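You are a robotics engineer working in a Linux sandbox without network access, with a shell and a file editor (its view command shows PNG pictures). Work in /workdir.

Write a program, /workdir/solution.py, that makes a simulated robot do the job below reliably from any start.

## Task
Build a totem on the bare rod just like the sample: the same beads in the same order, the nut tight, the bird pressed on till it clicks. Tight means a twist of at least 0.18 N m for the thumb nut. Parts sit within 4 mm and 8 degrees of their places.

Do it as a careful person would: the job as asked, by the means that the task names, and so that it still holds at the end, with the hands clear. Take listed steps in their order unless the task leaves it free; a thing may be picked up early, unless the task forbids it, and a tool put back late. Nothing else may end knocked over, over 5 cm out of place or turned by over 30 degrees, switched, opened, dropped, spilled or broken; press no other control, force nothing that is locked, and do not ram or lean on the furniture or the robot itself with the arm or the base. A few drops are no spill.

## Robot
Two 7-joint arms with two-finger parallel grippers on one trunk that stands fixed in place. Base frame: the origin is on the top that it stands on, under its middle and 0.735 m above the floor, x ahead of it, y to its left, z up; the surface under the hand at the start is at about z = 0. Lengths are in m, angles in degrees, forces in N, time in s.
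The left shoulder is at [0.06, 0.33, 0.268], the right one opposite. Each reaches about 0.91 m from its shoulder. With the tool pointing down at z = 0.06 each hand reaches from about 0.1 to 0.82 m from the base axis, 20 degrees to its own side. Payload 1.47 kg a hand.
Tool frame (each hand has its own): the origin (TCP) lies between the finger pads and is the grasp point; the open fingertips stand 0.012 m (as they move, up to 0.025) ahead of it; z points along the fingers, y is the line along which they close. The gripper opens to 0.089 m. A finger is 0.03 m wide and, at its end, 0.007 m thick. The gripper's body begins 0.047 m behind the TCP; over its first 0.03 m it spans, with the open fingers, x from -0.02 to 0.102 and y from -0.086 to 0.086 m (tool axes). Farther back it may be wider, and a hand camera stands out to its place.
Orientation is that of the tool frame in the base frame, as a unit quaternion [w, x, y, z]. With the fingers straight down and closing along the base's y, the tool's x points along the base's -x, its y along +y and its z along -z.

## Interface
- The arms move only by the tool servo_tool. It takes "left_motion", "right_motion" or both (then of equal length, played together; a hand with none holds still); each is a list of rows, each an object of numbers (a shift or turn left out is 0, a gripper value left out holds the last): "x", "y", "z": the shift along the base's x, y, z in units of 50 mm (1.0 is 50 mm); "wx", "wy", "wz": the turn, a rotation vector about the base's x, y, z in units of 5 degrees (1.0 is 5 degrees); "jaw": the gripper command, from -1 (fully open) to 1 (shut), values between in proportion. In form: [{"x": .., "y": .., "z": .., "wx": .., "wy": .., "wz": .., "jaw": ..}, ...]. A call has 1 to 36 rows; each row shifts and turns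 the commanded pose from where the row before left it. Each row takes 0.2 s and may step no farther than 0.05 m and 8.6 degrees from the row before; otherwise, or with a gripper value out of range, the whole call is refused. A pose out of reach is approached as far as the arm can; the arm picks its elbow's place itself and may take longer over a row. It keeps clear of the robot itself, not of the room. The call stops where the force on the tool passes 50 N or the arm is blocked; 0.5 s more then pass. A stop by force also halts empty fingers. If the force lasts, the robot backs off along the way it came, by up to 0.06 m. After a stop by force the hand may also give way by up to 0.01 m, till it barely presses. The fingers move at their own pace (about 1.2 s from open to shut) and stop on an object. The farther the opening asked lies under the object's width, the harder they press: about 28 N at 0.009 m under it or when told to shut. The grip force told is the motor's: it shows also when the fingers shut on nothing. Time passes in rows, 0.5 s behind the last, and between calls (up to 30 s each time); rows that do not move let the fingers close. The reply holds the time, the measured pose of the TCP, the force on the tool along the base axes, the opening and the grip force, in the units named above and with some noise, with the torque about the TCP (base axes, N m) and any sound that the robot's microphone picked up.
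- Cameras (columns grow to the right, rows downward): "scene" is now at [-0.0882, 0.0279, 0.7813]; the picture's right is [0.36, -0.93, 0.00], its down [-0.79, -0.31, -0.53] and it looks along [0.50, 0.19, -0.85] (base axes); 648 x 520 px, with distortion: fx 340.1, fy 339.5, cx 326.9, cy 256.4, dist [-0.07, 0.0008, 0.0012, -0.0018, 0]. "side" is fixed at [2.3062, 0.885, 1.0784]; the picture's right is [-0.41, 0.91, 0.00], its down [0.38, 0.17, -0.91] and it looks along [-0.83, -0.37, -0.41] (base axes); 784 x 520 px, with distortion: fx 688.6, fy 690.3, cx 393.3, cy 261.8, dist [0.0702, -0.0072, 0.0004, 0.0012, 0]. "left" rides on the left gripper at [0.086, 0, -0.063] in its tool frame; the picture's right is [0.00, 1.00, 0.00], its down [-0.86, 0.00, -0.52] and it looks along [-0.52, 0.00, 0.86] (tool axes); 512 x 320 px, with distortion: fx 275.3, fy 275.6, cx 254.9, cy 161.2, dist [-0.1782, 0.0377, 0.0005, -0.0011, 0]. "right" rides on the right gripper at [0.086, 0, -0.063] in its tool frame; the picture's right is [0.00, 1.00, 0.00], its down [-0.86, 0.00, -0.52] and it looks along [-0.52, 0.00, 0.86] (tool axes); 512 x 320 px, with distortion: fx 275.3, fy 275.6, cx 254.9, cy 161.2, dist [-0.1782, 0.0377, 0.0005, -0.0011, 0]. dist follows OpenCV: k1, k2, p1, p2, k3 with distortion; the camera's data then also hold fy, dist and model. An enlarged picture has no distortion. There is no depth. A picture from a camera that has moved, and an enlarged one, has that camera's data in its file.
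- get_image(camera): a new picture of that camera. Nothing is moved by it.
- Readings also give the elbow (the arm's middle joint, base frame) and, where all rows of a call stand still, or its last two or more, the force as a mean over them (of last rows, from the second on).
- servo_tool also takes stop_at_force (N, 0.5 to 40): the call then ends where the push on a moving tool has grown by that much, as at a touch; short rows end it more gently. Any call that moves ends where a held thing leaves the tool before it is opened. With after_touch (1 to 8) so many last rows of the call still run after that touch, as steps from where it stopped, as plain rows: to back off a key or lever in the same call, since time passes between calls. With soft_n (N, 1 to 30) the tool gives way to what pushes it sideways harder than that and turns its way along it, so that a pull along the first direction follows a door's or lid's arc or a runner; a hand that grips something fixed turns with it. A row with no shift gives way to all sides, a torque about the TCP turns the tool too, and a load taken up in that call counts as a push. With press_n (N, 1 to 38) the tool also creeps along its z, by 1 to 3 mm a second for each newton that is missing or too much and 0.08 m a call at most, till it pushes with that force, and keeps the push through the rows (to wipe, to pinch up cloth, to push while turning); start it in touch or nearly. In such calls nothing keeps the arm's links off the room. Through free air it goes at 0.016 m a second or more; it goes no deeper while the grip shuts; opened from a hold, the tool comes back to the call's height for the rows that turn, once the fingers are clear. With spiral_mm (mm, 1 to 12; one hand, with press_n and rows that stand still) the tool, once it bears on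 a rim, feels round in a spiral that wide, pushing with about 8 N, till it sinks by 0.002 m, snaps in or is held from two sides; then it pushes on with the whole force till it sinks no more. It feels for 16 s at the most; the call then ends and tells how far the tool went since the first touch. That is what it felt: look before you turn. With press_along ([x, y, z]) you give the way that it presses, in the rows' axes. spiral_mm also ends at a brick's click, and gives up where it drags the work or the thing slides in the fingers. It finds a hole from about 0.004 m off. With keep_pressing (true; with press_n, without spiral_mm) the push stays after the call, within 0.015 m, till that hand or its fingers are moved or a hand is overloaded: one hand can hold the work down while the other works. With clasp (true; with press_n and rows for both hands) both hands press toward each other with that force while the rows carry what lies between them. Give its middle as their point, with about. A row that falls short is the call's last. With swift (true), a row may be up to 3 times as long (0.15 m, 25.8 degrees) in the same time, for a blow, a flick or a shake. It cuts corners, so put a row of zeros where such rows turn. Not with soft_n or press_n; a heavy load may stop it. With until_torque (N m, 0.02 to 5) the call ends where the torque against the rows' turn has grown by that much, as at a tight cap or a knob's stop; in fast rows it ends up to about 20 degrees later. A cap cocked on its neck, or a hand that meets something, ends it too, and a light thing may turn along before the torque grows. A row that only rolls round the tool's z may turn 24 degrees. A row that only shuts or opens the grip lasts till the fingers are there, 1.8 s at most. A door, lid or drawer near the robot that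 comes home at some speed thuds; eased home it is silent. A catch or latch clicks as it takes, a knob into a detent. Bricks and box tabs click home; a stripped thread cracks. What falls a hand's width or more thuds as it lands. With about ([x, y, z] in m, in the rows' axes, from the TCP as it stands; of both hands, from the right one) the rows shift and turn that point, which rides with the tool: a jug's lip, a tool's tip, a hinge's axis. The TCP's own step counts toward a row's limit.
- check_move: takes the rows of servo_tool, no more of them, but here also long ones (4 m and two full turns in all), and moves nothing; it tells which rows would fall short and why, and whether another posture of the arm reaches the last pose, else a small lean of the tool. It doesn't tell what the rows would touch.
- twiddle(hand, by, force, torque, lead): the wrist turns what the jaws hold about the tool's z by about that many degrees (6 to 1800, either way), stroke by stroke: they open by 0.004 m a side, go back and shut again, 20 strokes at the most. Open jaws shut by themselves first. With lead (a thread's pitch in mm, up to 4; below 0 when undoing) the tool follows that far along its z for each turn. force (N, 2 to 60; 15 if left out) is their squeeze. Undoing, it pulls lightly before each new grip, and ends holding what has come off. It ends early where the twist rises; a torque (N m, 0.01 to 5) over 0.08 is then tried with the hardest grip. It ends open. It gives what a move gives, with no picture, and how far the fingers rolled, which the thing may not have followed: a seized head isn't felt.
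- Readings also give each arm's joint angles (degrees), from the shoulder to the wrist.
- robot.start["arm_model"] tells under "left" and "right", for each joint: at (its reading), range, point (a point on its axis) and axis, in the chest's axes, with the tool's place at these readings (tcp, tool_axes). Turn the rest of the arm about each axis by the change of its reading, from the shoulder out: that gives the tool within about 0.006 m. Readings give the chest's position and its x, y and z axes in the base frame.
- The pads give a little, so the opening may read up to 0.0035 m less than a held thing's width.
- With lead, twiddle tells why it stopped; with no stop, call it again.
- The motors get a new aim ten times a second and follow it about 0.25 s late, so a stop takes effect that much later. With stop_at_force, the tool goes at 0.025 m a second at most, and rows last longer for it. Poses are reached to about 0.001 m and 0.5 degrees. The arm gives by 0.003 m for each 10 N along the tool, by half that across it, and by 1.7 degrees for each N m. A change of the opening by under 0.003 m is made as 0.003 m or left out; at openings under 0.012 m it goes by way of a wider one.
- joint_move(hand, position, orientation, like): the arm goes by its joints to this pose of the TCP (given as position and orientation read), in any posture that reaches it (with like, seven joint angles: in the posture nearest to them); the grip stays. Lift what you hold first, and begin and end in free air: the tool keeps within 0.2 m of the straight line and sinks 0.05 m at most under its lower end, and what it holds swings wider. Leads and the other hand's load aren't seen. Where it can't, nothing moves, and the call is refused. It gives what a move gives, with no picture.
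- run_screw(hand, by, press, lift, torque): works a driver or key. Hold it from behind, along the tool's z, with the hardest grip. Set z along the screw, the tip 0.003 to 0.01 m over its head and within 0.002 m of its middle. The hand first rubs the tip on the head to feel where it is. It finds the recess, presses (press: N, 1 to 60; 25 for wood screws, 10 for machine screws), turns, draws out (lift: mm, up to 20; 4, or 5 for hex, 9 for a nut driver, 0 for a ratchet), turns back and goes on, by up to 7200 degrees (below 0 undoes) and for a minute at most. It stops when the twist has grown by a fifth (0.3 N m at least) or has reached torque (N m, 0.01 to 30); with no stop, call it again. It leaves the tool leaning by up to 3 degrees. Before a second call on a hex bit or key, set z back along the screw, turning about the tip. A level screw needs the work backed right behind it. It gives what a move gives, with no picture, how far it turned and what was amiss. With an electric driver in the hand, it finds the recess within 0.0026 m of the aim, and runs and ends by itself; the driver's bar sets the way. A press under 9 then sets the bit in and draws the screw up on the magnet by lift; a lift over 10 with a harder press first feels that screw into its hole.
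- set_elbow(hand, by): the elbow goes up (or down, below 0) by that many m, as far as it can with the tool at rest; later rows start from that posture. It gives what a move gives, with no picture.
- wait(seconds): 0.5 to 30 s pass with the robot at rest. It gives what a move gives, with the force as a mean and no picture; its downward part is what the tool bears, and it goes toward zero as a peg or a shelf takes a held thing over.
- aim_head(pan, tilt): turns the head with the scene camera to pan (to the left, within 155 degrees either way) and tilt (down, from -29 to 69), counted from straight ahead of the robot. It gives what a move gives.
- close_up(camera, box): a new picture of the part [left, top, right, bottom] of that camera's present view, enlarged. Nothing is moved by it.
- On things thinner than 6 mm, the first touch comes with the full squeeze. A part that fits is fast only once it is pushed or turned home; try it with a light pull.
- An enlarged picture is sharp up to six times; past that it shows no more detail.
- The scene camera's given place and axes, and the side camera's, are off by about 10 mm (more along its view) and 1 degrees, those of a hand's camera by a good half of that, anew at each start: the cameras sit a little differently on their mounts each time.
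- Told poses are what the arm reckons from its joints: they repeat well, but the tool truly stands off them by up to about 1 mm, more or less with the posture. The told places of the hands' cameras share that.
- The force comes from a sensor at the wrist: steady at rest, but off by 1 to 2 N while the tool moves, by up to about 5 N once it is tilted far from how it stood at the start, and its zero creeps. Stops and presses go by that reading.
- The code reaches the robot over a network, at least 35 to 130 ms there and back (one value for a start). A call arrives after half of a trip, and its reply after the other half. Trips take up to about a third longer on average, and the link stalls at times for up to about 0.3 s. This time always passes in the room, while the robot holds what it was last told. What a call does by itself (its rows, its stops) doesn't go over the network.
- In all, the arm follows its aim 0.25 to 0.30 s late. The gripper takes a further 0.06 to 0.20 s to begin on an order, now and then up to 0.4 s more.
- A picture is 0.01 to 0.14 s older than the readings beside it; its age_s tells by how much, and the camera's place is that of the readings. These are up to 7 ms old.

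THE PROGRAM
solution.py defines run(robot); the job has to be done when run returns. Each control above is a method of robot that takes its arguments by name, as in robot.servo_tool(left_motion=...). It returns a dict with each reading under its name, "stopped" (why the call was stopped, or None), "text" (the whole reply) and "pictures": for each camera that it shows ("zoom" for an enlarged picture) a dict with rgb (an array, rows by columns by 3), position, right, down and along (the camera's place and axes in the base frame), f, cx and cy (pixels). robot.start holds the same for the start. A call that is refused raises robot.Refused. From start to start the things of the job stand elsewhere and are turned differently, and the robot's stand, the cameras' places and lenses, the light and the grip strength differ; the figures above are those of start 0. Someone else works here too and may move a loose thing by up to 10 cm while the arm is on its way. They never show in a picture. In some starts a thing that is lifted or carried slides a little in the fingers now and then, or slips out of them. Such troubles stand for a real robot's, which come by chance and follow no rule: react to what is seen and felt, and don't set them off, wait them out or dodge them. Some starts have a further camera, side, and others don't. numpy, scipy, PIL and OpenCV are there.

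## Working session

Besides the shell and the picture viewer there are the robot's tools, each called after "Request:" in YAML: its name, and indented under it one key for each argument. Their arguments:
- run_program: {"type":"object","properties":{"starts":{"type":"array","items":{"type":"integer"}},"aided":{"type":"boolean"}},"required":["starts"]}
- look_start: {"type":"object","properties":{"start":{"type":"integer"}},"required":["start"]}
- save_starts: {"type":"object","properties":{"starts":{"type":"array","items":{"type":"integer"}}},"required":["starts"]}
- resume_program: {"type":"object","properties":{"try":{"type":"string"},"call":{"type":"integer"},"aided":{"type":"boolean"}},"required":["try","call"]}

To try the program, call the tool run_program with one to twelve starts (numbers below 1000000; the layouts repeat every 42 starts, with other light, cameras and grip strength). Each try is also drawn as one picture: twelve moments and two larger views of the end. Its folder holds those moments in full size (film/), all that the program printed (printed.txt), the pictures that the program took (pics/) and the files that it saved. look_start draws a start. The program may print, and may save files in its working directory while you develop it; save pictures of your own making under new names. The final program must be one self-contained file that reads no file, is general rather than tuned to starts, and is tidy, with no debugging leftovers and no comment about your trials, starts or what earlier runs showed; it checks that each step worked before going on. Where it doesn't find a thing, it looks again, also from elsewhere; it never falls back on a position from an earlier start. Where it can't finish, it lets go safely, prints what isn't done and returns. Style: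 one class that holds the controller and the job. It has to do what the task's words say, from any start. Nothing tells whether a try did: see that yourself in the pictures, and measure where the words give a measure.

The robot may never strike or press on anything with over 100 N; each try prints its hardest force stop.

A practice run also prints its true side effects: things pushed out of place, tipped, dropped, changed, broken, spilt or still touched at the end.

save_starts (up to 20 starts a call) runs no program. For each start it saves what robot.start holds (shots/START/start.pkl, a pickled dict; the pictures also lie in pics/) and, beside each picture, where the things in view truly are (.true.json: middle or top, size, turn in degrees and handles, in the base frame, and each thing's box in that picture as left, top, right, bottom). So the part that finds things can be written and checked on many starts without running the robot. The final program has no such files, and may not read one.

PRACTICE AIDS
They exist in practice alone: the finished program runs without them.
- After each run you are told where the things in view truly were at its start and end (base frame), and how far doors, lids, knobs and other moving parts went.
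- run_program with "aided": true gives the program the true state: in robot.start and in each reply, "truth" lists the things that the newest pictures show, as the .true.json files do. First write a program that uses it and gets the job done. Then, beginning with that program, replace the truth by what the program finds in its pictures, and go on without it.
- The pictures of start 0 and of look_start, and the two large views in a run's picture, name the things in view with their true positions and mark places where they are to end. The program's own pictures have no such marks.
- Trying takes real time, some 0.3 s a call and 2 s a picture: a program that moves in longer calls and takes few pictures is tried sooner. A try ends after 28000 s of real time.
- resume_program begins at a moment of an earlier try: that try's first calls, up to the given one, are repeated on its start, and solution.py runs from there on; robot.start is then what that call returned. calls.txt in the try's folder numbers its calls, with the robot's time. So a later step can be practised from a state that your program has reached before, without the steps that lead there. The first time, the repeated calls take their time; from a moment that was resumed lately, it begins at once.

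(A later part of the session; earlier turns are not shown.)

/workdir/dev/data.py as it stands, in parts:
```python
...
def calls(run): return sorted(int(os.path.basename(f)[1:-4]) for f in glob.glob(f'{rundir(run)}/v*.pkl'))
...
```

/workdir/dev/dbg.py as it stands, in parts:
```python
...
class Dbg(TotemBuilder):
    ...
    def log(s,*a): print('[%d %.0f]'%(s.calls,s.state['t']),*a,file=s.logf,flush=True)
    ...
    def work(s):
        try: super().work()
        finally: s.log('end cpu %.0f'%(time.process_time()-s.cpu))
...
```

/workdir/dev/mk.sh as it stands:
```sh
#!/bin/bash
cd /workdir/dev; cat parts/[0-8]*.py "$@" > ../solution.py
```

```bash
cd /workdir/runs; ls | tail -70 | tr '\n' ' '; echo; grep -h "  load" $(ls -d */log.txt | tail -4) | cut -c1-110 | head -50; cd 058_start127; python - <<'E'
import cv2,numpy as np,glob
F=[f for f in sorted(glob.glob('pics/*.png')) if not f.startswith('pics/000')]
L=[l.split() for l in open('calls.txt')]
P=dict(zip([int(l[0]) for l in L if l[-1]=='get_image'],F))
ims=[]
for c in (111,114,116,119,121,125,129,133,137,145,158,163):
    im=cv2.imread(P[c]); cv2.putText(im,str(c),(4,20),0,.7,(0,0,255),2); ims.append(im)
cv2.imwrite('/tmp/m.png',np.vstack([np.hstack(ims[i:i+3]) for i in range(0,12,3)]))
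E
```

```text
042_start53 042_start57 042_start58 043_start52 044_start60 044_start62 044_start63 044_start65 044_start67 044_start68 045_start50 045_start51 045_start52 045_start57 046_start51 047_start52 048_start52 049_start69 049_start70 049_start72 049_start74 050_start74 051_start72 052_start74 053_start72 054_start75 054_start76 054_start77 054_start78 054_start79 054_start80 054_start81 054_start82 054_start83 055_start100 055_start101 055_start102 055_start103 055_start104 055_start105 055_start106 055_start107 055_start108 055_start109 055_start110 055_start111 056_start112 056_start113 056_start114 056_start115 056_start116 056_start117 056_start118 056_start119 056_start120 056_start121 056_start122 056_start123 057_start113 058_start124 058_start125 058_start126 058_start127 058_start128 058_start129 058_start130 058_start131 058_start132 059_start124 060_start124 
[62 104]   load 62 0.89 slide 0.4 turn 1.5 o 0.0467 17.3 err [-0.9  0.4  0.4] tilt 0
[67 110]   load 67 0.87 slide 0.2 turn 1.1 o 0.0467 17.1 err [-1.1 -0.1  0.3] tilt 0
[95 153]   load 95 0.83 slide -0.4 turn 3.6 o 0.056 17.7 err [-1.3  0.6 -0.3] tilt 0
[100 159]   load 100 0.87 slide 0.6 turn 2.1 o 0.056 16.9 err [-0.5  0.2 -1.3] tilt 4
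[127 199]   load 127 0.82 slide 0.1 turn 0.8 o 0.0464 17.7 err [-0.3  0.5  1.2] tilt 0
[132 206]   load 132 0.89 slide -0.4 turn 0.6 o 0.0464 17.4 err [0.6 1.  1. ] tilt 0
[162 253]   load 162 0.60 slide -0.2 turn 1.2 o 0.0409 17.4 err [-1.4  0.4  0.3] tilt 0
[168 260]   load 168 0.62 slide 0.2 turn 0.4 o 0.0409 17.7 err [-0.4  0.2 -0.3] tilt 0
[201 313]   load 201 0.54 slide 0.5 turn 1.3 o 0.0517 17.4 err [-0.9  1.2 -0.4] tilt 1
[206 320]   load 206 0.53 slide -0.5 turn 4.5 o 0.0517 17.7 err [-1.1 -0.7 -1.2] tilt 0
[210 323]   load 210 0.53 slide 0.3 turn 0.3 o 0.0517 16.8 err [-0.9 -0.3 -1.3] tilt 5
[233 356]   load 233 0.86 slide 0.4 turn 0.6 o 0.0511 17.1 err [-0.9  1.1 -0.1] tilt 0
[238 362]   load 238 0.91 slide -0.0 turn 0.8 o 0.0511 17.2 err [-0.5  1.2 -0.1] tilt 0
[257 387]   load 257 0.89 slide 0.7 turn 1.0 o 0.0352 17.5 err [-1.   1.7  0.5] tilt 0
[261 391]   load 261 0.92 slide 0.4 turn 0.8 o 0.0352 17.6 err [-1.   1.3  0.4] tilt 0
[280 416]   load 280 0.81 slide -0.3 turn 0.5 o 0.0279 17.1 err [-1.6 -0.  -0.6] tilt 0
[285 421]   load 285 0.71 slide -0.8 turn 0.7 o 0.0279 16.9 err [-0.5 -1.1 -0.6] tilt 0
[356 722]   load 356 0.78 slide -0.1 turn 0.5 o 0.0619 17.1 err [-2.5 -0.3 -0.2] tilt 83
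[362 728]   load 362 0.65 slide -0.8 turn 0.4 o 0.0619 17.5 err [-2.  -1.4  0.3] tilt 1
[67 113]   load 67 0.96 slide 0.3 turn 1.4 o 0.0472 17.4 err [-1.3  0.   1.1] tilt 0
[72 119]   load 72 0.94 slide -0.8 turn 1.0 o 0.0472 16.5 err [ 1.  -0.5  1.5] tilt 0
[100 159]   load 100 0.67 slide -1.1 turn 4.0 o 0.056 17.7 err [-0.6  1.1 -3. ] tilt 0
[104 164]   load 104 0.82 slide 1.2 turn 2.6 o 0.0556 17.1 err [-0.4 -0.6 -1.2] tilt 4
[108 168]   load 108 0.79 slide -0.8 turn 0.4 o 0.0552 15.6 err [-0.7 -0.1 -1. ] tilt 2
[134 209]   load 134 0.84 slide 0.1 turn 0.7 o 0.0464 16.6 err [-0.4  0.9  0. ] tilt 0
[139 214]   load 139 0.87 slide -0.0 turn 0.8 o 0.0464 16.7 err [-1.2 -0.1  1. ] tilt 1
[168 256]   load 168 0.62 slide 0.8 turn 0.4 o 0.0408 17.8 err [-1.8  0.9  0.2] tilt 0
[173 261]   load 173 0.76 slide -0.0 turn 0.8 o 0.0408 17.3 err [-1.1  0.3  1.4] tilt 0
[207 303]   load 207 0.75 slide 0.1 turn 1.0 o 0.0516 17.6 err [-1.9  0.4 -1.5] tilt 0
[212 308]   load 212 0.70 slide 0.0 turn 0.8 o 0.0516 17.5 err [-1.2  0.9 -1.4] tilt 0
[233 344]   load 233 0.91 slide 0.0 turn 0.8 o 0.0512 17.3 err [ 0.3 -0.8  0.3] tilt 0
[238 349]   load 238 0.90 slide 0.5 turn 1.8 o 0.0512 16.8 err [ 0.3  0.9 -0.5] tilt 0
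[257 373]   load 257 0.89 slide 0.1 turn 0.3 o 0.0356 17.6 err [0.2 0.3 0.1] tilt 0
[262 378]   load 262 0.79 slide 1.3 turn 3.8 o 0.0352 16.8 err [ 1.1 -0.1  1.9] tilt 4
[266 382]   load 266 0.84 slide 0.1 turn 0.3 o 0.0352 17.9 err [ 1.1 -0.2  1.5] tilt 1
[286 407]   load 286 0.79 slide -0.0 turn 0.7 o 0.03 16.8 err [-0.7  0.6 -1.2] tilt 0
[292 414]   load 292 0.76 slide 0.4 turn 1.4 o 0.0296 16.4 err [ 0.3  0.7 -0.9] tilt 0
[364 717]   load 364 0.81 slide -0.3 turn 0.0 o 0.062 16.9 err [-0.3 -1.1  0.5] tilt 84
[369 722]   load 369 0.63 slide 0.9 turn 1.1 o 0.062 16.6 err [ 0.2 -0.6  1.3] tilt 2
[72 127]   load 72 0.91 slide 0.1 turn 2.1 o 0.0477 16.2 err [ 0.6 -0.8  1.2] tilt 0
[77 132]   load 77 0.92 slide 0.5 turn 1.7 o 0.0477 16.4 err [-0.6 -1.5  1.5] tilt 0
[101 171]   load 101 0.74 slide -0.9 turn 3.1 o 0.0551 16.7 err [-0.3 -0.1 -2.7] tilt 0
[105 176]   load 105 0.92 slide 1.9 turn 3.4 o 0.0548 16.5 err [ 0.5 -1.   0.5] tilt 3
[109 179]   load 109 0.91 slide 0.1 turn 0.1 o 0.0548 16.1 err [ 0.2 -1.1  0.9] tilt 1
[136 219]   load 136 0.90 slide 0.3 turn 0.7 o 0.0462 16.7 err [0.3 0.2 0.4] tilt 0
[141 225]   load 141 0.89 slide -0.7 turn 0.4 o 0.0462 16.5 err [-0.  -0.9  0.9] tilt 0
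[164 263]   load 164 0.85 slide -0.1 turn 0.6 o 0.0403 16.3 err [0.6 0.3 0.4] tilt 0
[169 269]   load 169 0.74 slide -0.3 turn 1.3 o 0.0403 16.6 err [-0.9  0.8 -0.2] tilt 0
[201 312]   load 201 0.89 slide 0.5 turn 1.2 o 0.0511 16.5 err [ 0.8  1.  -0.5] tilt 0
[205 315]   load 205 0.86 slide 0.5 turn 1.8 o 0.0511 16.6 err [ 0.7  0.9 -0.1] tilt 1
```

View /tmp/m.png

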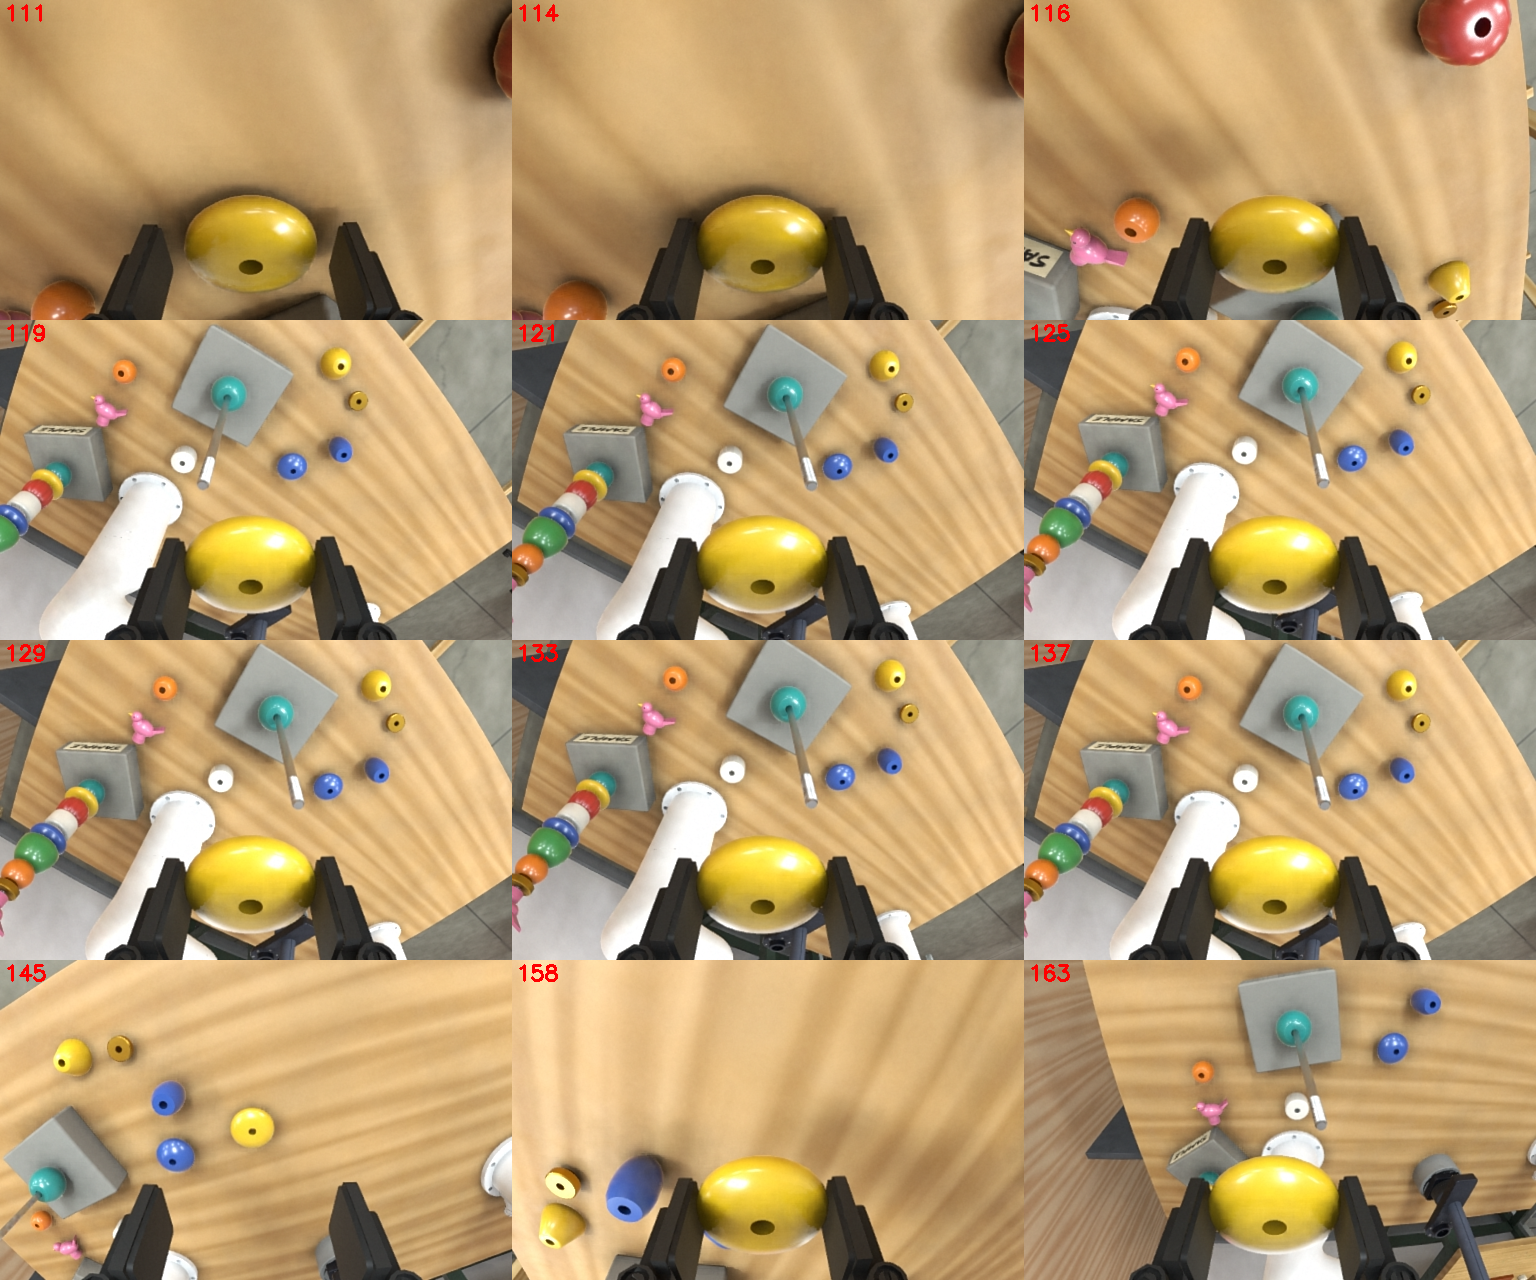

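```bash
cat > /workdir/solution.py <<'E'
def run(robot):
    for o in (0.0458,0.045,0.044,0.043,0.041):
        robot.servo_tool(left_motion=[{"jaw":1}])
        r=robot.servo_tool(left_motion=[{"jaw":1-2*o/0.0888}])
        out=[(r["left_opening"],r["left_grasp_force"])]
        r=robot.wait(seconds=1); out.append((r["left_opening"],r["left_grasp_force"]))
        for k in range(2):
            r=robot.servo_tool(left_motion=[{}]); out.append((r["left_opening"],r["left_grasp_force"]))
        print(o,out)
E
```

```text
(no output)
```

Request:
resume_program:
  try: "058_start124"
  call: 64

```text
start 124: the program ran to its end; ended at 151 s after 25 calls; force stops 0; side effects: totem teal ball is still touched; picture: runs/061_start124/film.png
truly, at the start (base frame, m): totem stand middle [0.504, 0.158, 0.144], turned 40.0 degrees; ball bead middle [0.384, -0.19, 0.02], turned -23.0 degrees; saucer bead middle [0.627, 0.221, 0.009], turned 46.0 degrees; melon bead middle [0.434, 0.069, 0.018], turned -36.0 degrees; drum bead middle [0.371, 0.132, 0.015], turned -117.0 degrees; diamond bead middle [0.591, 0.362, 0.015], turned 126.0 degrees; bell bead middle [0.689, 0.287, 0.017], turned 107.0 degrees; berry bead middle [0.568, 0.266, 0.014], turned 13.0 degrees; thumb nut middle [0.357, 0.273, 0.007], turned 47.0 degrees; bird finial middle [0.622, 0.083, 0.012], turned -67.0 degrees; sample totem middle [0.397, 0.442, 0.163], turned 15.0 degrees; barrel bead middle [0.361, -0.021, 0.023], turned 45.0 degrees; cone bead middle [0.495, -0.014, 0.016], turned 45.0 degrees
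truly, at the end (base frame, m): totem stand middle [0.504, 0.158, 0.144], turned 40.0 degrees; ball bead middle [0.384, -0.19, 0.02], turned -23.0 degrees; saucer bead middle [0.627, 0.221, 0.009], turned 46.0 degrees; melon bead middle [0.434, 0.069, 0.018], turned -36.0 degrees; drum bead middle [0.371, 0.132, 0.015], turned -117.0 degrees; diamond bead middle [0.591, 0.362, 0.015], turned 126.0 degrees; bell bead middle [0.689, 0.287, 0.017], turned 107.0 degrees; berry bead middle [0.568, 0.266, 0.014], turned 13.0 degrees; thumb nut middle [0.357, 0.273, 0.007], turned 47.0 degrees; bird finial middle [0.622, 0.083, 0.012], turned -67.0 degrees; barrel bead middle [0.361, -0.021, 0.023], turned 45.0 degrees; cone bead middle [0.495, -0.014, 0.016], turned 45.0 degrees
0.0458 [(0.0471, 15.6), (0.0471, 27.0), (0.0471, 27.1), (0.0471, 26.8)]
0.045 [(0.0471, 15.8), (0.0471, 16.3), (0.0471, 15.9), (0.0471, 16.4)]
0.044 [(0.0471, 16.6), (0.0471, 16.9), (0.0471, 16.7), (0.0471, 16.5)]
0.043 [(0.0471, 17.6), (0.0471, 17.0), (0.0471, 17.2), (0.0471, 17.3)]
0.041 [(0.0471, 26.9), (0.0471, 27.3), (0.0471, 27.2), (0.0471, 27.0)]
```

```bash
cat > /workdir/solution.py <<'E'
import numpy as np
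def ball(robot):
    r=robot.get_image(camera="left")
    print([(t["centre"],t.get("tilt")) for t in r["truth"] if "ball" in t["name"]])
def run(robot):
    r=robot.servo_tool(left_motion=[{"jaw":1-2*0.0447/0.0888}])
    print(r["left_opening"],r["left_grasp_force"])
    r=robot.servo_tool(left_motion=[{"z":0.08/3/0.05}]*3)
    print(r["t"],r["stopped"],r["left_opening"],r["left_grasp_force"])
    ball(robot); ball(robot); ball(robot); robot.wait(seconds=2); ball(robot)
E
```

```text
(no output)
```

Request:
resume_program:
  try: "058_start124"
  call: 64
  aided: true

```text
start 124: the program ran to its end; ended at 128 s after 7 calls; force stops 0; side effects: totem teal ball is still touched; picture: runs/062_start124/film.png
truly, at the start (base frame, m): totem stand middle [0.504, 0.158, 0.144], turned 40.0 degrees; ball bead middle [0.384, -0.19, 0.02], turned -23.0 degrees; saucer bead middle [0.627, 0.221, 0.009], turned 46.0 degrees; melon bead middle [0.434, 0.069, 0.018], turned -36.0 degrees; drum bead middle [0.371, 0.132, 0.015], turned -117.0 degrees; diamond bead middle [0.591, 0.362, 0.015], turned 126.0 degrees; bell bead middle [0.689, 0.287, 0.017], turned 107.0 degrees; berry bead middle [0.568, 0.266, 0.014], turned 13.0 degrees; thumb nut middle [0.357, 0.273, 0.007], turned 47.0 degrees; bird finial middle [0.622, 0.083, 0.012], turned -67.0 degrees; sample totem middle [0.397, 0.442, 0.163], turned 15.0 degrees; barrel bead middle [0.361, -0.021, 0.023], turned 45.0 degrees; cone bead middle [0.495, -0.014, 0.016], turned 45.0 degrees
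truly, at the end (base frame, m): totem stand middle [0.504, 0.158, 0.144], turned 40.0 degrees; ball bead middle [0.383, -0.19, 0.1], turned -23.0 degrees; saucer bead middle [0.627, 0.221, 0.009], turned 46.0 degrees; melon bead middle [0.434, 0.069, 0.018], turned -36.0 degrees; drum bead middle [0.371, 0.132, 0.015], turned -117.0 degrees; diamond bead middle [0.591, 0.362, 0.015], turned 126.0 degrees; bell bead middle [0.689, 0.287, 0.017], turned 107.0 degrees; berry bead middle [0.568, 0.266, 0.014], turned 13.0 degrees; thumb nut middle [0.357, 0.273, 0.007], turned 47.0 degrees; bird finial middle [0.622, 0.083, 0.012], turned -67.0 degrees; barrel bead middle [0.361, -0.021, 0.023], turned 45.0 degrees; cone bead middle [0.495, -0.014, 0.016], turned 45.0 degrees
0.0471 17.3
125.1 None 0.0471 17.2
[([0.383, -0.19, 0.1], 0)]
[([0.383, -0.19, 0.1], 0)]
[([0.383, -0.19, 0.1], 0)]
[([0.383, -0.19, 0.1], 0)]
```

```bash
cat > /workdir/solution.py <<'E'
import numpy as np
def ball(robot):
    r=robot.get_image(camera="left")
    print([(t["centre"],t.get("tilt")) for t in r["truth"] if "ball" in t["name"]])
def run(robot):
    r=robot.servo_tool(left_motion=[{"z":0.08/4/0.05,"x":-0.04/4/0.05,"y":0.07/4/0.05}]*4)
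    print(r["t"],r["stopped"],r["left_opening"],r["left_grasp_force"])
    ball(robot); ball(robot); ball(robot); robot.wait(seconds=2); ball(robot)
E
```

```text
(no output)
```

Request:
resume_program:
  try: "058_start124"
  call: 65
  aided: true

```text
start 124: the program ran to its end; ended at 128 s after 6 calls; force stops 0; side effects: none; picture: runs/063_start124/film.png
truly, at the start (base frame, m): totem stand middle [0.504, 0.158, 0.144], turned 40.0 degrees; ball bead middle [0.384, -0.19, 0.02], turned -23.0 degrees; saucer bead middle [0.627, 0.221, 0.009], turned 46.0 degrees; melon bead middle [0.434, 0.069, 0.018], turned -36.0 degrees; drum bead middle [0.371, 0.132, 0.015], turned -117.0 degrees; diamond bead middle [0.591, 0.362, 0.015], turned 126.0 degrees; bell bead middle [0.689, 0.287, 0.017], turned 107.0 degrees; berry bead middle [0.568, 0.266, 0.014], turned 13.0 degrees; thumb nut middle [0.357, 0.273, 0.007], turned 47.0 degrees; bird finial middle [0.622, 0.083, 0.012], turned -67.0 degrees; sample totem middle [0.397, 0.442, 0.163], turned 15.0 degrees; barrel bead middle [0.361, -0.021, 0.023], turned 45.0 degrees; cone bead middle [0.495, -0.014, 0.016], turned 45.0 degrees
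truly, at the end (base frame, m): totem stand middle [0.504, 0.158, 0.144], turned 40.0 degrees; ball bead middle [0.419, -0.153, 0.024], turned -117.0 degrees; saucer bead middle [0.627, 0.221, 0.009], turned 46.0 degrees; melon bead middle [0.434, 0.069, 0.018], turned -36.0 degrees; drum bead middle [0.371, 0.132, 0.015], turned -117.0 degrees; diamond bead middle [0.591, 0.362, 0.015], turned 126.0 degrees; bell bead middle [0.689, 0.287, 0.017], turned 107.0 degrees; berry bead middle [0.568, 0.266, 0.014], turned 13.0 degrees; thumb nut middle [0.357, 0.273, 0.007], turned 47.0 degrees; bird finial middle [0.622, 0.083, 0.012], turned -67.0 degrees; barrel bead middle [0.361, -0.021, 0.023], turned 45.0 degrees; cone bead middle [0.495, -0.014, 0.016], turned 45.0 degrees
125.3 stopped in row 4 (left hand): the held thing left the tool; the commanded pose is now the measured one 0.0431 0.0
[([0.419, -0.159, 0.024], 109)]
[([0.415, -0.157, 0.024], 97)]
[([0.418, -0.156, 0.024], 103)]
[([0.419, -0.153, 0.024], 102)]
```

```bash
cd /workdir; cp dev/old/final_v2.py solution.py; cd runs; python - <<'E'
import cv2,numpy as np,glob
def load(d):
    F=[f for f in sorted(glob.glob(d+'/pics/*.png')) if '/000' not in f]
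    L=[l.split() for l in open(d+'/calls.txt')]
    return dict(zip([int(l[0]) for l in L if l[-1]=='get_image'],F))
P=load('058_start127'); Q=load('058_start132')
print(sorted(Q)[10:26])
ims=[]
for D,cs,n in ((P,(178,181,184,225,228,231,239,247,263),'127'),):
  for c in cs:
    c=min(D,key=lambda k:abs(k-c))
    im=cv2.imread(D[c]); cv2.putText(im,f'{n}:{c}',(4,20),0,.7,(0,0,255),2); ims.append(im)
cv2.imwrite('/tmp/m.png',np.vstack([np.hstack(ims[i:i+3]) for i in range(0,9,3)]))
E
awk '{print $1,$2,$4}' 058_start132/calls.txt | sed -n 80,125p | awk '{printf "%s:%s ", $1, substr($3,1,1)}'; echo; ls 054_start83 | head -20; ls -d */ | while read d; do n=$(ls $d | grep -c '^v.*pkl'); [ $n -gt 0 ] && echo -n "$d$n "; done; df -h /workdir | tail -1
```

```text
[48, 51, 54, 56, 61, 64, 67, 69, 72, 74, 90, 94, 97, 100, 102, 105]
80:s 81:s 82:s 83:s 84:s 85:s 86:s 87:s 88:s 89:s 90:g 91:s 92:j 93:j 94:g 95:s 96:s 97:g 98:s 99:j 100:g 101:j 102:g 103:s 104:j 105:g 106:s 107:s 108:g 109:s 110:s 111:g 112:s 113:g 114:j 115:j 116:g 117:s 118:g 119:s 120:s 121:s 122:s 123:s 124:s 125:s 
101_thread.ckpt
124_melon.ckpt
136_thread.ckpt
152_drum.ckpt
164_thread.ckpt
188_diamond.ckpt
201_thread.ckpt
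212_bell.ckpt
224_thread.ckpt
236_berry.ckpt
248_thread.ckpt
264_nut.ckpt
276_thread.ckpt
288_tighten.ckpt
339_bird.ckpt
355_thread.ckpt
385_press.ckpt
60_ball.ckpt
72_thread.ckpt
89_saucer.ckpt
026_start19/28 026_start3/28 027_start19/58 027_start3/28 031_start0/27 031_start19/71 031_start22/11 031_start3/73 032_start0/11 032_start1/11 032_start15/11 032_start17/11 032_start24/11 032_start28/11 032_start29/11 032_start30/11 032_start31/11 032_start33/11 032_start40/11 032_start5/11 033_start3/8 034_start0/77 034_start1/18 034_start17/84 034_start22/79 034_start24/79 034_start29/79 034_start31/79 034_start5/143 035_start5/2 036_start31/10 037_start1/56 037_start14/79 037_start44/90 037_start46/79 037_start48/85 037_start49/83 037_start5/79 037_start50/94 037_start52/93 037_start53/101 037_start54/77 037_start55/96 039_start54/1 040_start1/73 040_start14/147 040_start6/40 040_start7/40 042_start1/86 042_start49/92 042_start50/79 042_start51/79 042_start52/83 042_start53/93 042_start57/81 042_start58/81 043_start52/2 045_start50/52 045_start51/81 045_start52/78 045_start57/39 046_start51/11 047_start52/35 048_start52/11 049_start69/161 049_start70/145 049_start72/226 049_start74/156 051_start72/17 053_start72/6 054_start75/78 054_start76/79 054_start77/81 054_start78/83 054_start79/81 054_start80/77 054_start81/79 054_start82/81 054_start83/81 057_start113/60 /dev/vda        252G  8.3G   73G  11% /
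```

View /tmp/m.png

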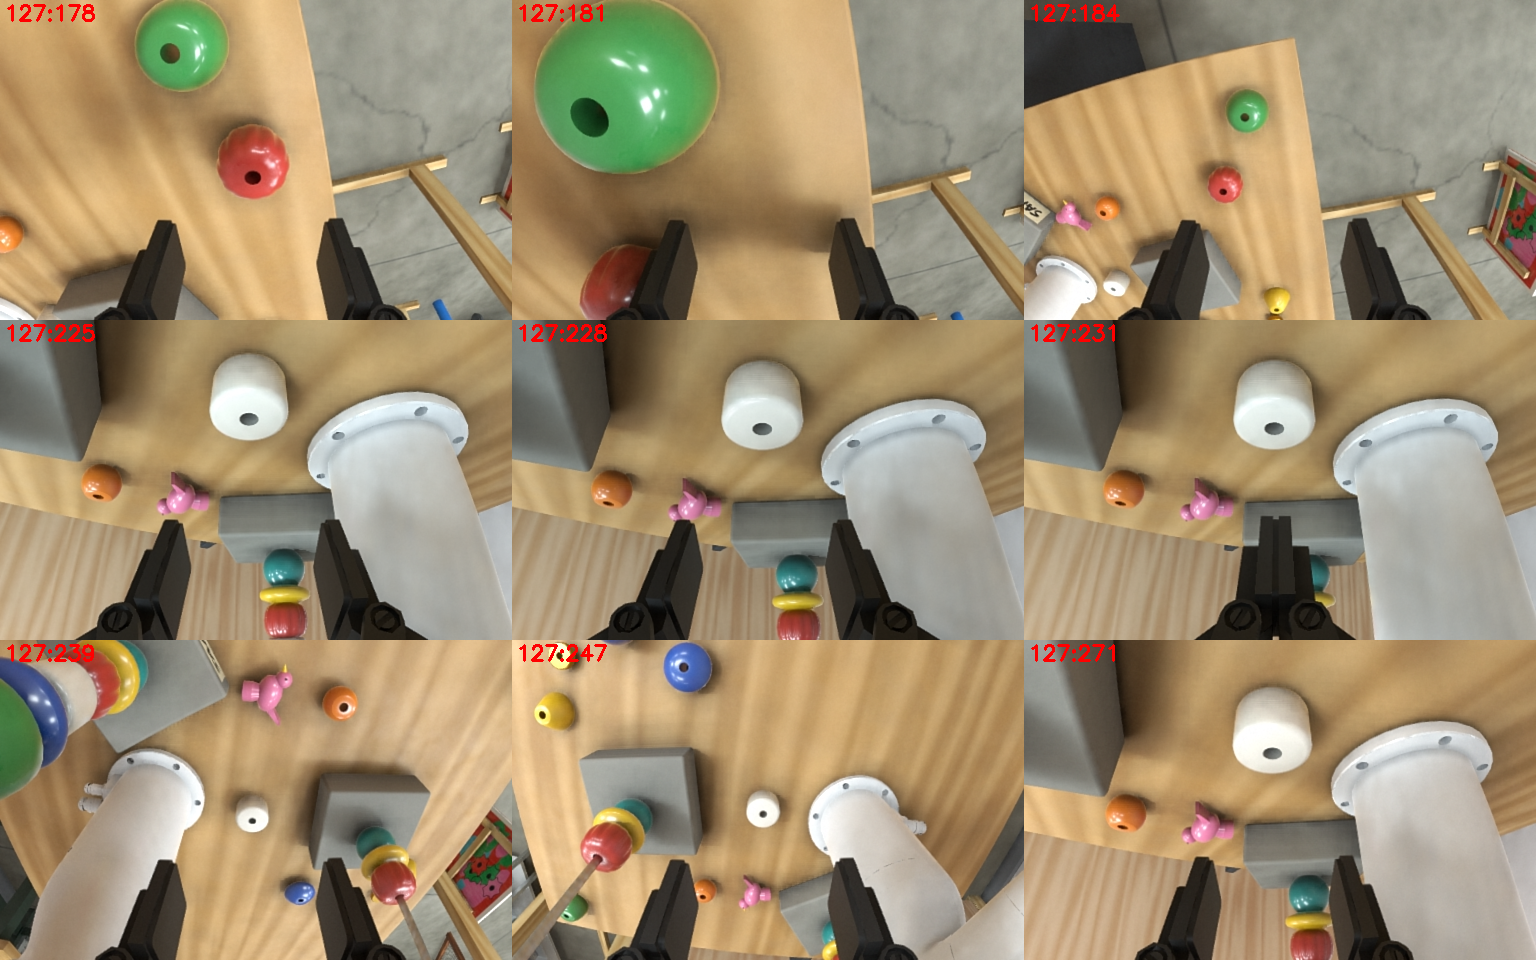

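```bash
cd /workdir/dev; ./mk.sh dbg.py; cat >> ../solution.py <<'E'
class V(Dbg):
    verbose=True
    def command(s,c,**a):
        r=super().command(c,**a)
        if s.calls>215 and c=='servo_tool': s.log('     q',r['left_joint angles'],r['right_joint angles'])
        return r
    def mount(s,n):
        super().mount(n)
        if n=='drum': raise LookupError('enough')
def run(robot): V(robot).work()
E
awk '{print $1,$2,$4}' ../runs/058_start127/calls.txt | sed -n 245,310p | awk '{printf "%s:%s(%s) ", $1, substr($3,1,1),$2}'
```

```text
245:j(383.8) 246:j(385.1) 247:g(385.2) 248:s(389.1) 249:j(391.6) 250:j(392.7) 251:j(393.8) 252:j(394.9) 253:j(396.0) 254:j(397.1) 255:j(398.2) 256:j(399.3) 257:j(400.4) 258:j(401.5) 259:j(402.4) 260:s(404.2) 261:j(406.6) 262:j(408.6) 263:j(410.0) 264:s(411.5) 265:j(414.1) 266:j(415.4) 267:j(416.7) 268:j(418.8) 269:j(420.9) 270:j(423.0) 271:g(423.0) 272:s(424.0) 273:s(426.6) 274:g(426.6) 275:s(428.0) 276:s(429.3) 277:g(429.4) 278:s(430.7) 279:g(430.8) 280:j(445.9) 281:j(447.0) 282:j(448.1) 283:j(449.2) 284:j(450.3) 285:j(451.4) 286:j(452.5) 287:j(453.6) 288:j(454.7) 289:j(455.8) 290:j(456.9) 291:j(458.0) 292:j(459.1) 293:j(460.2) 294:g(460.2) 295:s(461.3) 296:g(461.4) 297:j(463.0) 298:g(463.0) 299:s(464.1) 300:g(464.1) 301:j(465.9) 302:g(466.0) 303:s(467.2) 304:g(467.3) 305:s(468.5) 306:s(469.3) 307:s(471.7) 308:s(473.0) 309:s(484.0) 310:s(485.8) 
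```

Request:
run_program:
  starts: [127]
  aided: true

```text
start 127: the program ran to its end; ended at 388 s after 252 calls; force stops 0; side effects: none; picture: runs/064_start127/film.png
truly, at the start (base frame, m): totem stand middle [0.334, 0.339, 0.144], turned 99.0 degrees; ball bead middle [0.47, 0.385, 0.02], turned 126.0 degrees; saucer bead middle [0.377, 0.473, 0.009], turned 20.0 degrees; melon bead middle [0.509, 0.498, 0.018], turned -72.0 degrees; drum bead middle [0.186, 0.327, 0.015], turned -78.0 degrees; diamond bead middle [0.291, 0.175, 0.015], turned 96.0 degrees; bell bead middle [0.489, 0.577, 0.017], turned 14.0 degrees; berry bead middle [0.252, 0.481, 0.014], turned 25.0 degrees; thumb nut middle [0.444, 0.173, 0.007], turned 83.0 degrees; bird finial middle [0.176, 0.477, 0.012], turned 98.0 degrees; sample totem middle [0.048, 0.491, 0.163], turned 125.0 degrees
truly, at the end (base frame, m): totem stand middle [0.334, 0.339, 0.144], turned 99.0 degrees; ball bead middle [0.335, 0.338, 0.065], turned 177.0 degrees; saucer bead middle [0.334, 0.338, 0.094], turned -11.0 degrees; melon bead middle [0.334, 0.339, 0.121], turned 47.0 degrees; drum bead middle [0.334, 0.34, 0.154], turned 84.0 degrees; diamond bead middle [0.291, 0.175, 0.015], turned 96.0 degrees; bell bead middle [0.489, 0.577, 0.017], turned 14.0 degrees; berry bead middle [0.252, 0.481, 0.014], turned 25.0 degrees; thumb nut middle [0.444, 0.173, 0.007], turned 83.0 degrees; bird finial middle [0.176, 0.477, 0.012], turned 98.0 degrees; sample totem middle [0.048, 0.491, 0.163], turned 125.0 degrees
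The ball: the lift was stopped.
The saucer: it moved, or something is in the way.
The totem is not finished: enough. Not done: drum, diamond, bell, berry, nut, bird.
```

```bash
cd /workdir/runs/064_start127; grep -n "CKPT drum" log.txt; sed -n '/CKPT drum/,/CKPT thread/p' log.txt | cut -c1-230; grep -n "FOUND\|TROUBLE\|  load" log.txt | cut -c1-160
```

```text
198:[188 290] ==== CKPT drum cpu 38
[188 290] ==== CKPT drum cpu 38
[189 293]    servo l [0.3168, 0.2549, 0.1485] F [-0.9, 0.6, -1.1] T [0.14, -0.07, -0.19] o 0.0508 0.0  
[190 296]    servo l [0.3168, 0.2549, 0.1485] F [-1.0, 0.5, -1.2] T [0.15, -0.08, -0.2] o 0.0508 0.0  
[191 300]    joint l [0.2898, -0.0241, 0.1459] F [-0.5, 0.5, -0.1] T [-0.09, -0.07, -0.02] o 0.0508 0.1  
[192 301]    joint l [0.3295, -0.2134, 0.3764] F [0.3, -0.6, 0.0] T [0.01, 0.13, -0.01] o 0.0508 0.1  
[193 302]    joint l [0.3697, -0.2128, 0.3875] F [0.2, 0.4, 0.3] T [0.02, 0.11, 0.01] o 0.0508 0.0  
[194 304]    joint l [0.413, -0.1871, 0.3773] F [0.2, 0.3, 0.2] T [0.0, 0.12, 0.0] o 0.0508 0.1  
[195 305]    joint l [0.4409, -0.1423, 0.3442] F [0.4, 0.5, 0.5] T [0.01, 0.14, -0.05] o 0.0508 0.0  
[196 306]    joint l [0.4401, -0.0861, 0.2955] F [0.5, 0.8, 0.7] T [-0.02, 0.14, -0.06] o 0.0508 0.0  
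[197 307]    joint l [0.4031, -0.0264, 0.2452] F [-0.1, 0.4, 0.2] T [-0.04, 0.05, -0.01] o 0.0508 0.0  
[198 308]    joint l [0.3379, 0.0333, 0.2121] F [0.4, 0.2, 0.2] T [-0.03, 0.06, -0.01] o 0.0508 0.1  
[199 310]    joint l [0.2755, 0.1874, 0.1223] F [0.1, 0.1, 0.4] T [-0.04, 0.01, -0.01] o 0.0508 0.0  
[200 312]    joint l [0.1846, 0.3283, 0.1112] F [-0.8, 0.0, -0.4] T [0.04, -0.08, -0.07] o 0.0508 0.1  
[200 312] TIGHT drum [ -51.   37.   96.  157.  140.  -71. -154.]
[200 312] approach drum left tilt 30 cpu 6
[202 313]    servo l [0.1848, 0.3286, 0.081] F [-0.7, -0.1, -0.2] T [0.02, -0.07, -0.06] o 0.0508 0.1  
[203 315]    servo l [0.1845, 0.3291, 0.0317] F [-0.7, -0.1, -0.3] T [0.02, -0.08, -0.07] o 0.0508 0.1  
[204 315]   confirm drum 204 True 0.47 err [-1.4  3.2  0.1] tilt 0
[205 317]    servo l [0.1847, 0.329, 0.0319] F [-0.6, -0.1, 0.2] T [0.01, -0.08, -0.07] o 0.0407 27.3  
[206 319]    servo l [0.1847, 0.329, 0.0319] F [-0.7, 0.1, -0.2] T [0.01, -0.09, -0.06] o 0.0407 17.8  
[208 320]    servo l [0.1851, 0.3292, 0.1118] F [-0.5, 0.3, -0.8] T [-0.02, -0.05, -0.05] o 0.0407 17.3  
[209 320]   load 209 0.48 slide 0.1 turn 3.8 o 0.0407 17.3 err [-1.2  4.   0.1] tilt 0
[209 320] ==== CKPT thread cpu 44
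71:[83 145] TROUBLE the lift was stopped
79:[88 152] FOUND ball (array([0.4755, 0.3796, 0.02  ]), array([0., 0., 1.]), np.float64(0.7), 'err [-0.5  0.6  0. ] tilt 0')
88:[99 165]   load 99 0.88 slide 0.4 turn 2.0 o 0.0475 17.3 err [ 0.4 -0.1  0.3] tilt 0
93:[104 170]   load 104 0.84 slide 0.2 turn 0.6 o 0.0475 17.5 err [ 0.2  0.2 -0.1] tilt 0
122:[125 204] TROUBLE it moved, or something is in the way
129:[130 210] FOUND saucer (array([0.3269, 0.5464, 0.009 ]), array([-0., -0.,  1.]), np.float64(0.82), 'err [ 0.9  0.4 -0. ] tilt 0')
138:[141 222]   load 141 0.87 slide 0.6 turn 0.4 o 0.0562 17.1 err [-1.3  2.4 -2. ] tilt 0
143:[146 226]   load 146 0.81 slide -0.3 turn 2.3 o 0.0562 17.4 err [-0.3  2.  -1.6] tilt 0
172:[170 261]   load 170 0.84 slide -0.1 turn 0.3 o 0.0464 17.0 err [-0.1  0.6  0.1] tilt 0
177:[175 268]   load 175 0.90 slide -0.9 turn 0.3 o 0.0461 16.7 err [ 0.1 -0.1  0.1] tilt 0
219:[209 320]   load 209 0.48 slide 0.1 turn 3.8 o 0.0407 17.3 err [-1.2  4.   0.1] tilt 0
237:[226 354]   load 226 0.38 slide -1.0 turn 3.1 o 0.0407 16.7 err [-3.4 -3.  -0.6] tilt 4
241:[230 357]   load 230 0.37 slide -0.3 turn 4.4 o 0.0407 17.1 err [-2.2 -4.3 -1.3] tilt 1
245:[234 360]   load 234 0.40 slide 0.4 turn 5.4 o 0.0407 17.2 err [ 0.3 -4.2 -0.7] tilt 5
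249:[238 363]   load 238 0.45 slide -0.3 turn 3.1 o 0.0407 17.6 err [-0.  -4.9 -1.2] tilt 2
253:[242 366]   load 242 0.42 slide 0.1 turn 1.4 o 0.0407 17.5 err [ 0.  -5.  -0.8] tilt 3
```

```bash
cat > /workdir/solution.py <<'E'
def run(robot):
    print(robot.start["text"])
    for k in range(2):
        r=robot.servo_tool(left_motion=[{}],right_motion=[{}])
    print(r["text"])
    print(robot.check_move(left_motion=[{"z":-0.3}]*4)["text"])
E
```

```text
(no output)
```

Request:
resume_program:
  try: "058_start127"
  call: 226

```text
start 127: the program ran to its end; ended at 354 s after 3 calls; force stops 0; side effects: none; picture: runs/065_start127/film.png
truly, at the start (base frame, m): totem stand middle [0.334, 0.339, 0.144], turned 99.0 degrees; ball bead middle [0.47, 0.385, 0.02], turned 126.0 degrees; saucer bead middle [0.377, 0.473, 0.009], turned 20.0 degrees; melon bead middle [0.509, 0.498, 0.018], turned -72.0 degrees; drum bead middle [0.186, 0.327, 0.015], turned -78.0 degrees; diamond bead middle [0.291, 0.175, 0.015], turned 96.0 degrees; bell bead middle [0.489, 0.577, 0.017], turned 14.0 degrees; berry bead middle [0.252, 0.481, 0.014], turned 25.0 degrees; thumb nut middle [0.444, 0.173, 0.007], turned 83.0 degrees; bird finial middle [0.176, 0.477, 0.012], turned 98.0 degrees; sample totem middle [0.048, 0.491, 0.163], turned 125.0 degrees
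truly, at the end (base frame, m): totem stand middle [0.334, 0.339, 0.144], turned 99.0 degrees; ball bead middle [0.334, 0.34, 0.065], turned 120.0 degrees; saucer bead middle [0.335, 0.339, 0.094], turned 11.0 degrees; melon bead middle [0.335, 0.338, 0.121], turned -79.0 degrees; drum bead middle [0.186, 0.327, 0.015], turned -78.0 degrees; diamond bead middle [0.291, 0.175, 0.015], turned 96.0 degrees; bell bead middle [0.489, 0.577, 0.017], turned 14.0 degrees; berry bead middle [0.252, 0.481, 0.014], turned 25.0 degrees; thumb nut middle [0.444, 0.173, 0.007], turned 83.0 degrees; bird finial middle [0.176, 0.477, 0.012], turned 98.0 degrees; sample totem middle [0.048, 0.491, 0.163], turned 125.0 degrees; barrel bead middle [0.37, 0.14, 0.023], turned 90.0 degrees; cone bead middle [0.46, 0.24, 0.016], turned 90.0 degrees
t: 352.5
left_position: [0.2101, 0.5899, 0.4198]
left_orientation: [-0.001, 0.866, 0.499, 0.0]
left_wrist_force: [-0.7, 0.0, 0.2]
left_ft_torque: [-0.02, -0.1, 0.0]
left_opening: 0.0605
left_grasp_force: 0.0
left_joint angles: [65.4, 40.6, -148.7, 112.6, 20.3, 102.6, -25.3]
left_elbow: [0.15, 0.199, 0.5199]
right_position: [0.1853, 0.3273, 0.1036]
right_orientation: [-0.13, 0.837, -0.482, -0.224]
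right_wrist_force: [-1.4, 0.3, 0.2]
right_ft_torque: [-0.05, -0.18, -0.06]
right_opening: 0.0569
right_grasp_force: 0.0
right_joint angles: [42.8, 41.4, 37.9, 99.5, -2.4, 25.8, 130.7]
right_elbow: [0.203, -0.1541, 0.4611]
right hand out of reach, approached as far as the arm can: row 1 (row 1: the arm would meet the robot's body; short by 0.022 m and 0.0 degrees)
right joints allow a turn about the tool's z of: [20.0, 0.0]
chest position: [-0.0001, -0.0, 0.2679]
chest axes: [[1.0, 0.0, 0.0], [0.0, 1.0, 0.0], [0.0, 0.0, 1.0]]
t: 354.1
left_position: [0.2101, 0.5899, 0.4198]
left_orientation: [-0.001, 0.866, 0.499, 0.0]
left_wrist_force: [-0.5, 0.0, 0.2]
left_mean force: [-0.67, -0.03, 0.19]
left_ft_torque: [-0.02, -0.07, 0.01]
left_opening: 0.0605
left_grasp_force: 0.0
left_joint angles: [65.4, 40.6, -148.7, 112.6, 20.3, 102.6, -25.3]
left_elbow: [0.15, 0.199, 0.5199]
right_position: [0.1853, 0.3273, 0.1035]
right_orientation: [-0.13, 0.837, -0.482, -0.224]
right_wrist_force: [-1.3, 0.1, 0.1]
right_mean force: [-1.34, 0.17, 0.21]
right_ft_torque: [-0.02, -0.18, -0.06]
right_opening: 0.0569
right_grasp_force: 0.0
right_joint angles: [42.8, 41.4, 37.9, 99.5, -2.4, 25.8, 130.7]
right_elbow: [0.2032, -0.154, 0.46]
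left joints allow a turn about the tool's z of: [170.0, -70.0]
right joints allow a turn about the tool's z of: [20.0, 0.0]
chest position: [-0.0001, -0.0, 0.2679]
chest axes: [[1.0, 0.0, 0.0], [0.0, 1.0, 0.0], [0.0, 0.0, 1.0]]
every row is in reach
```

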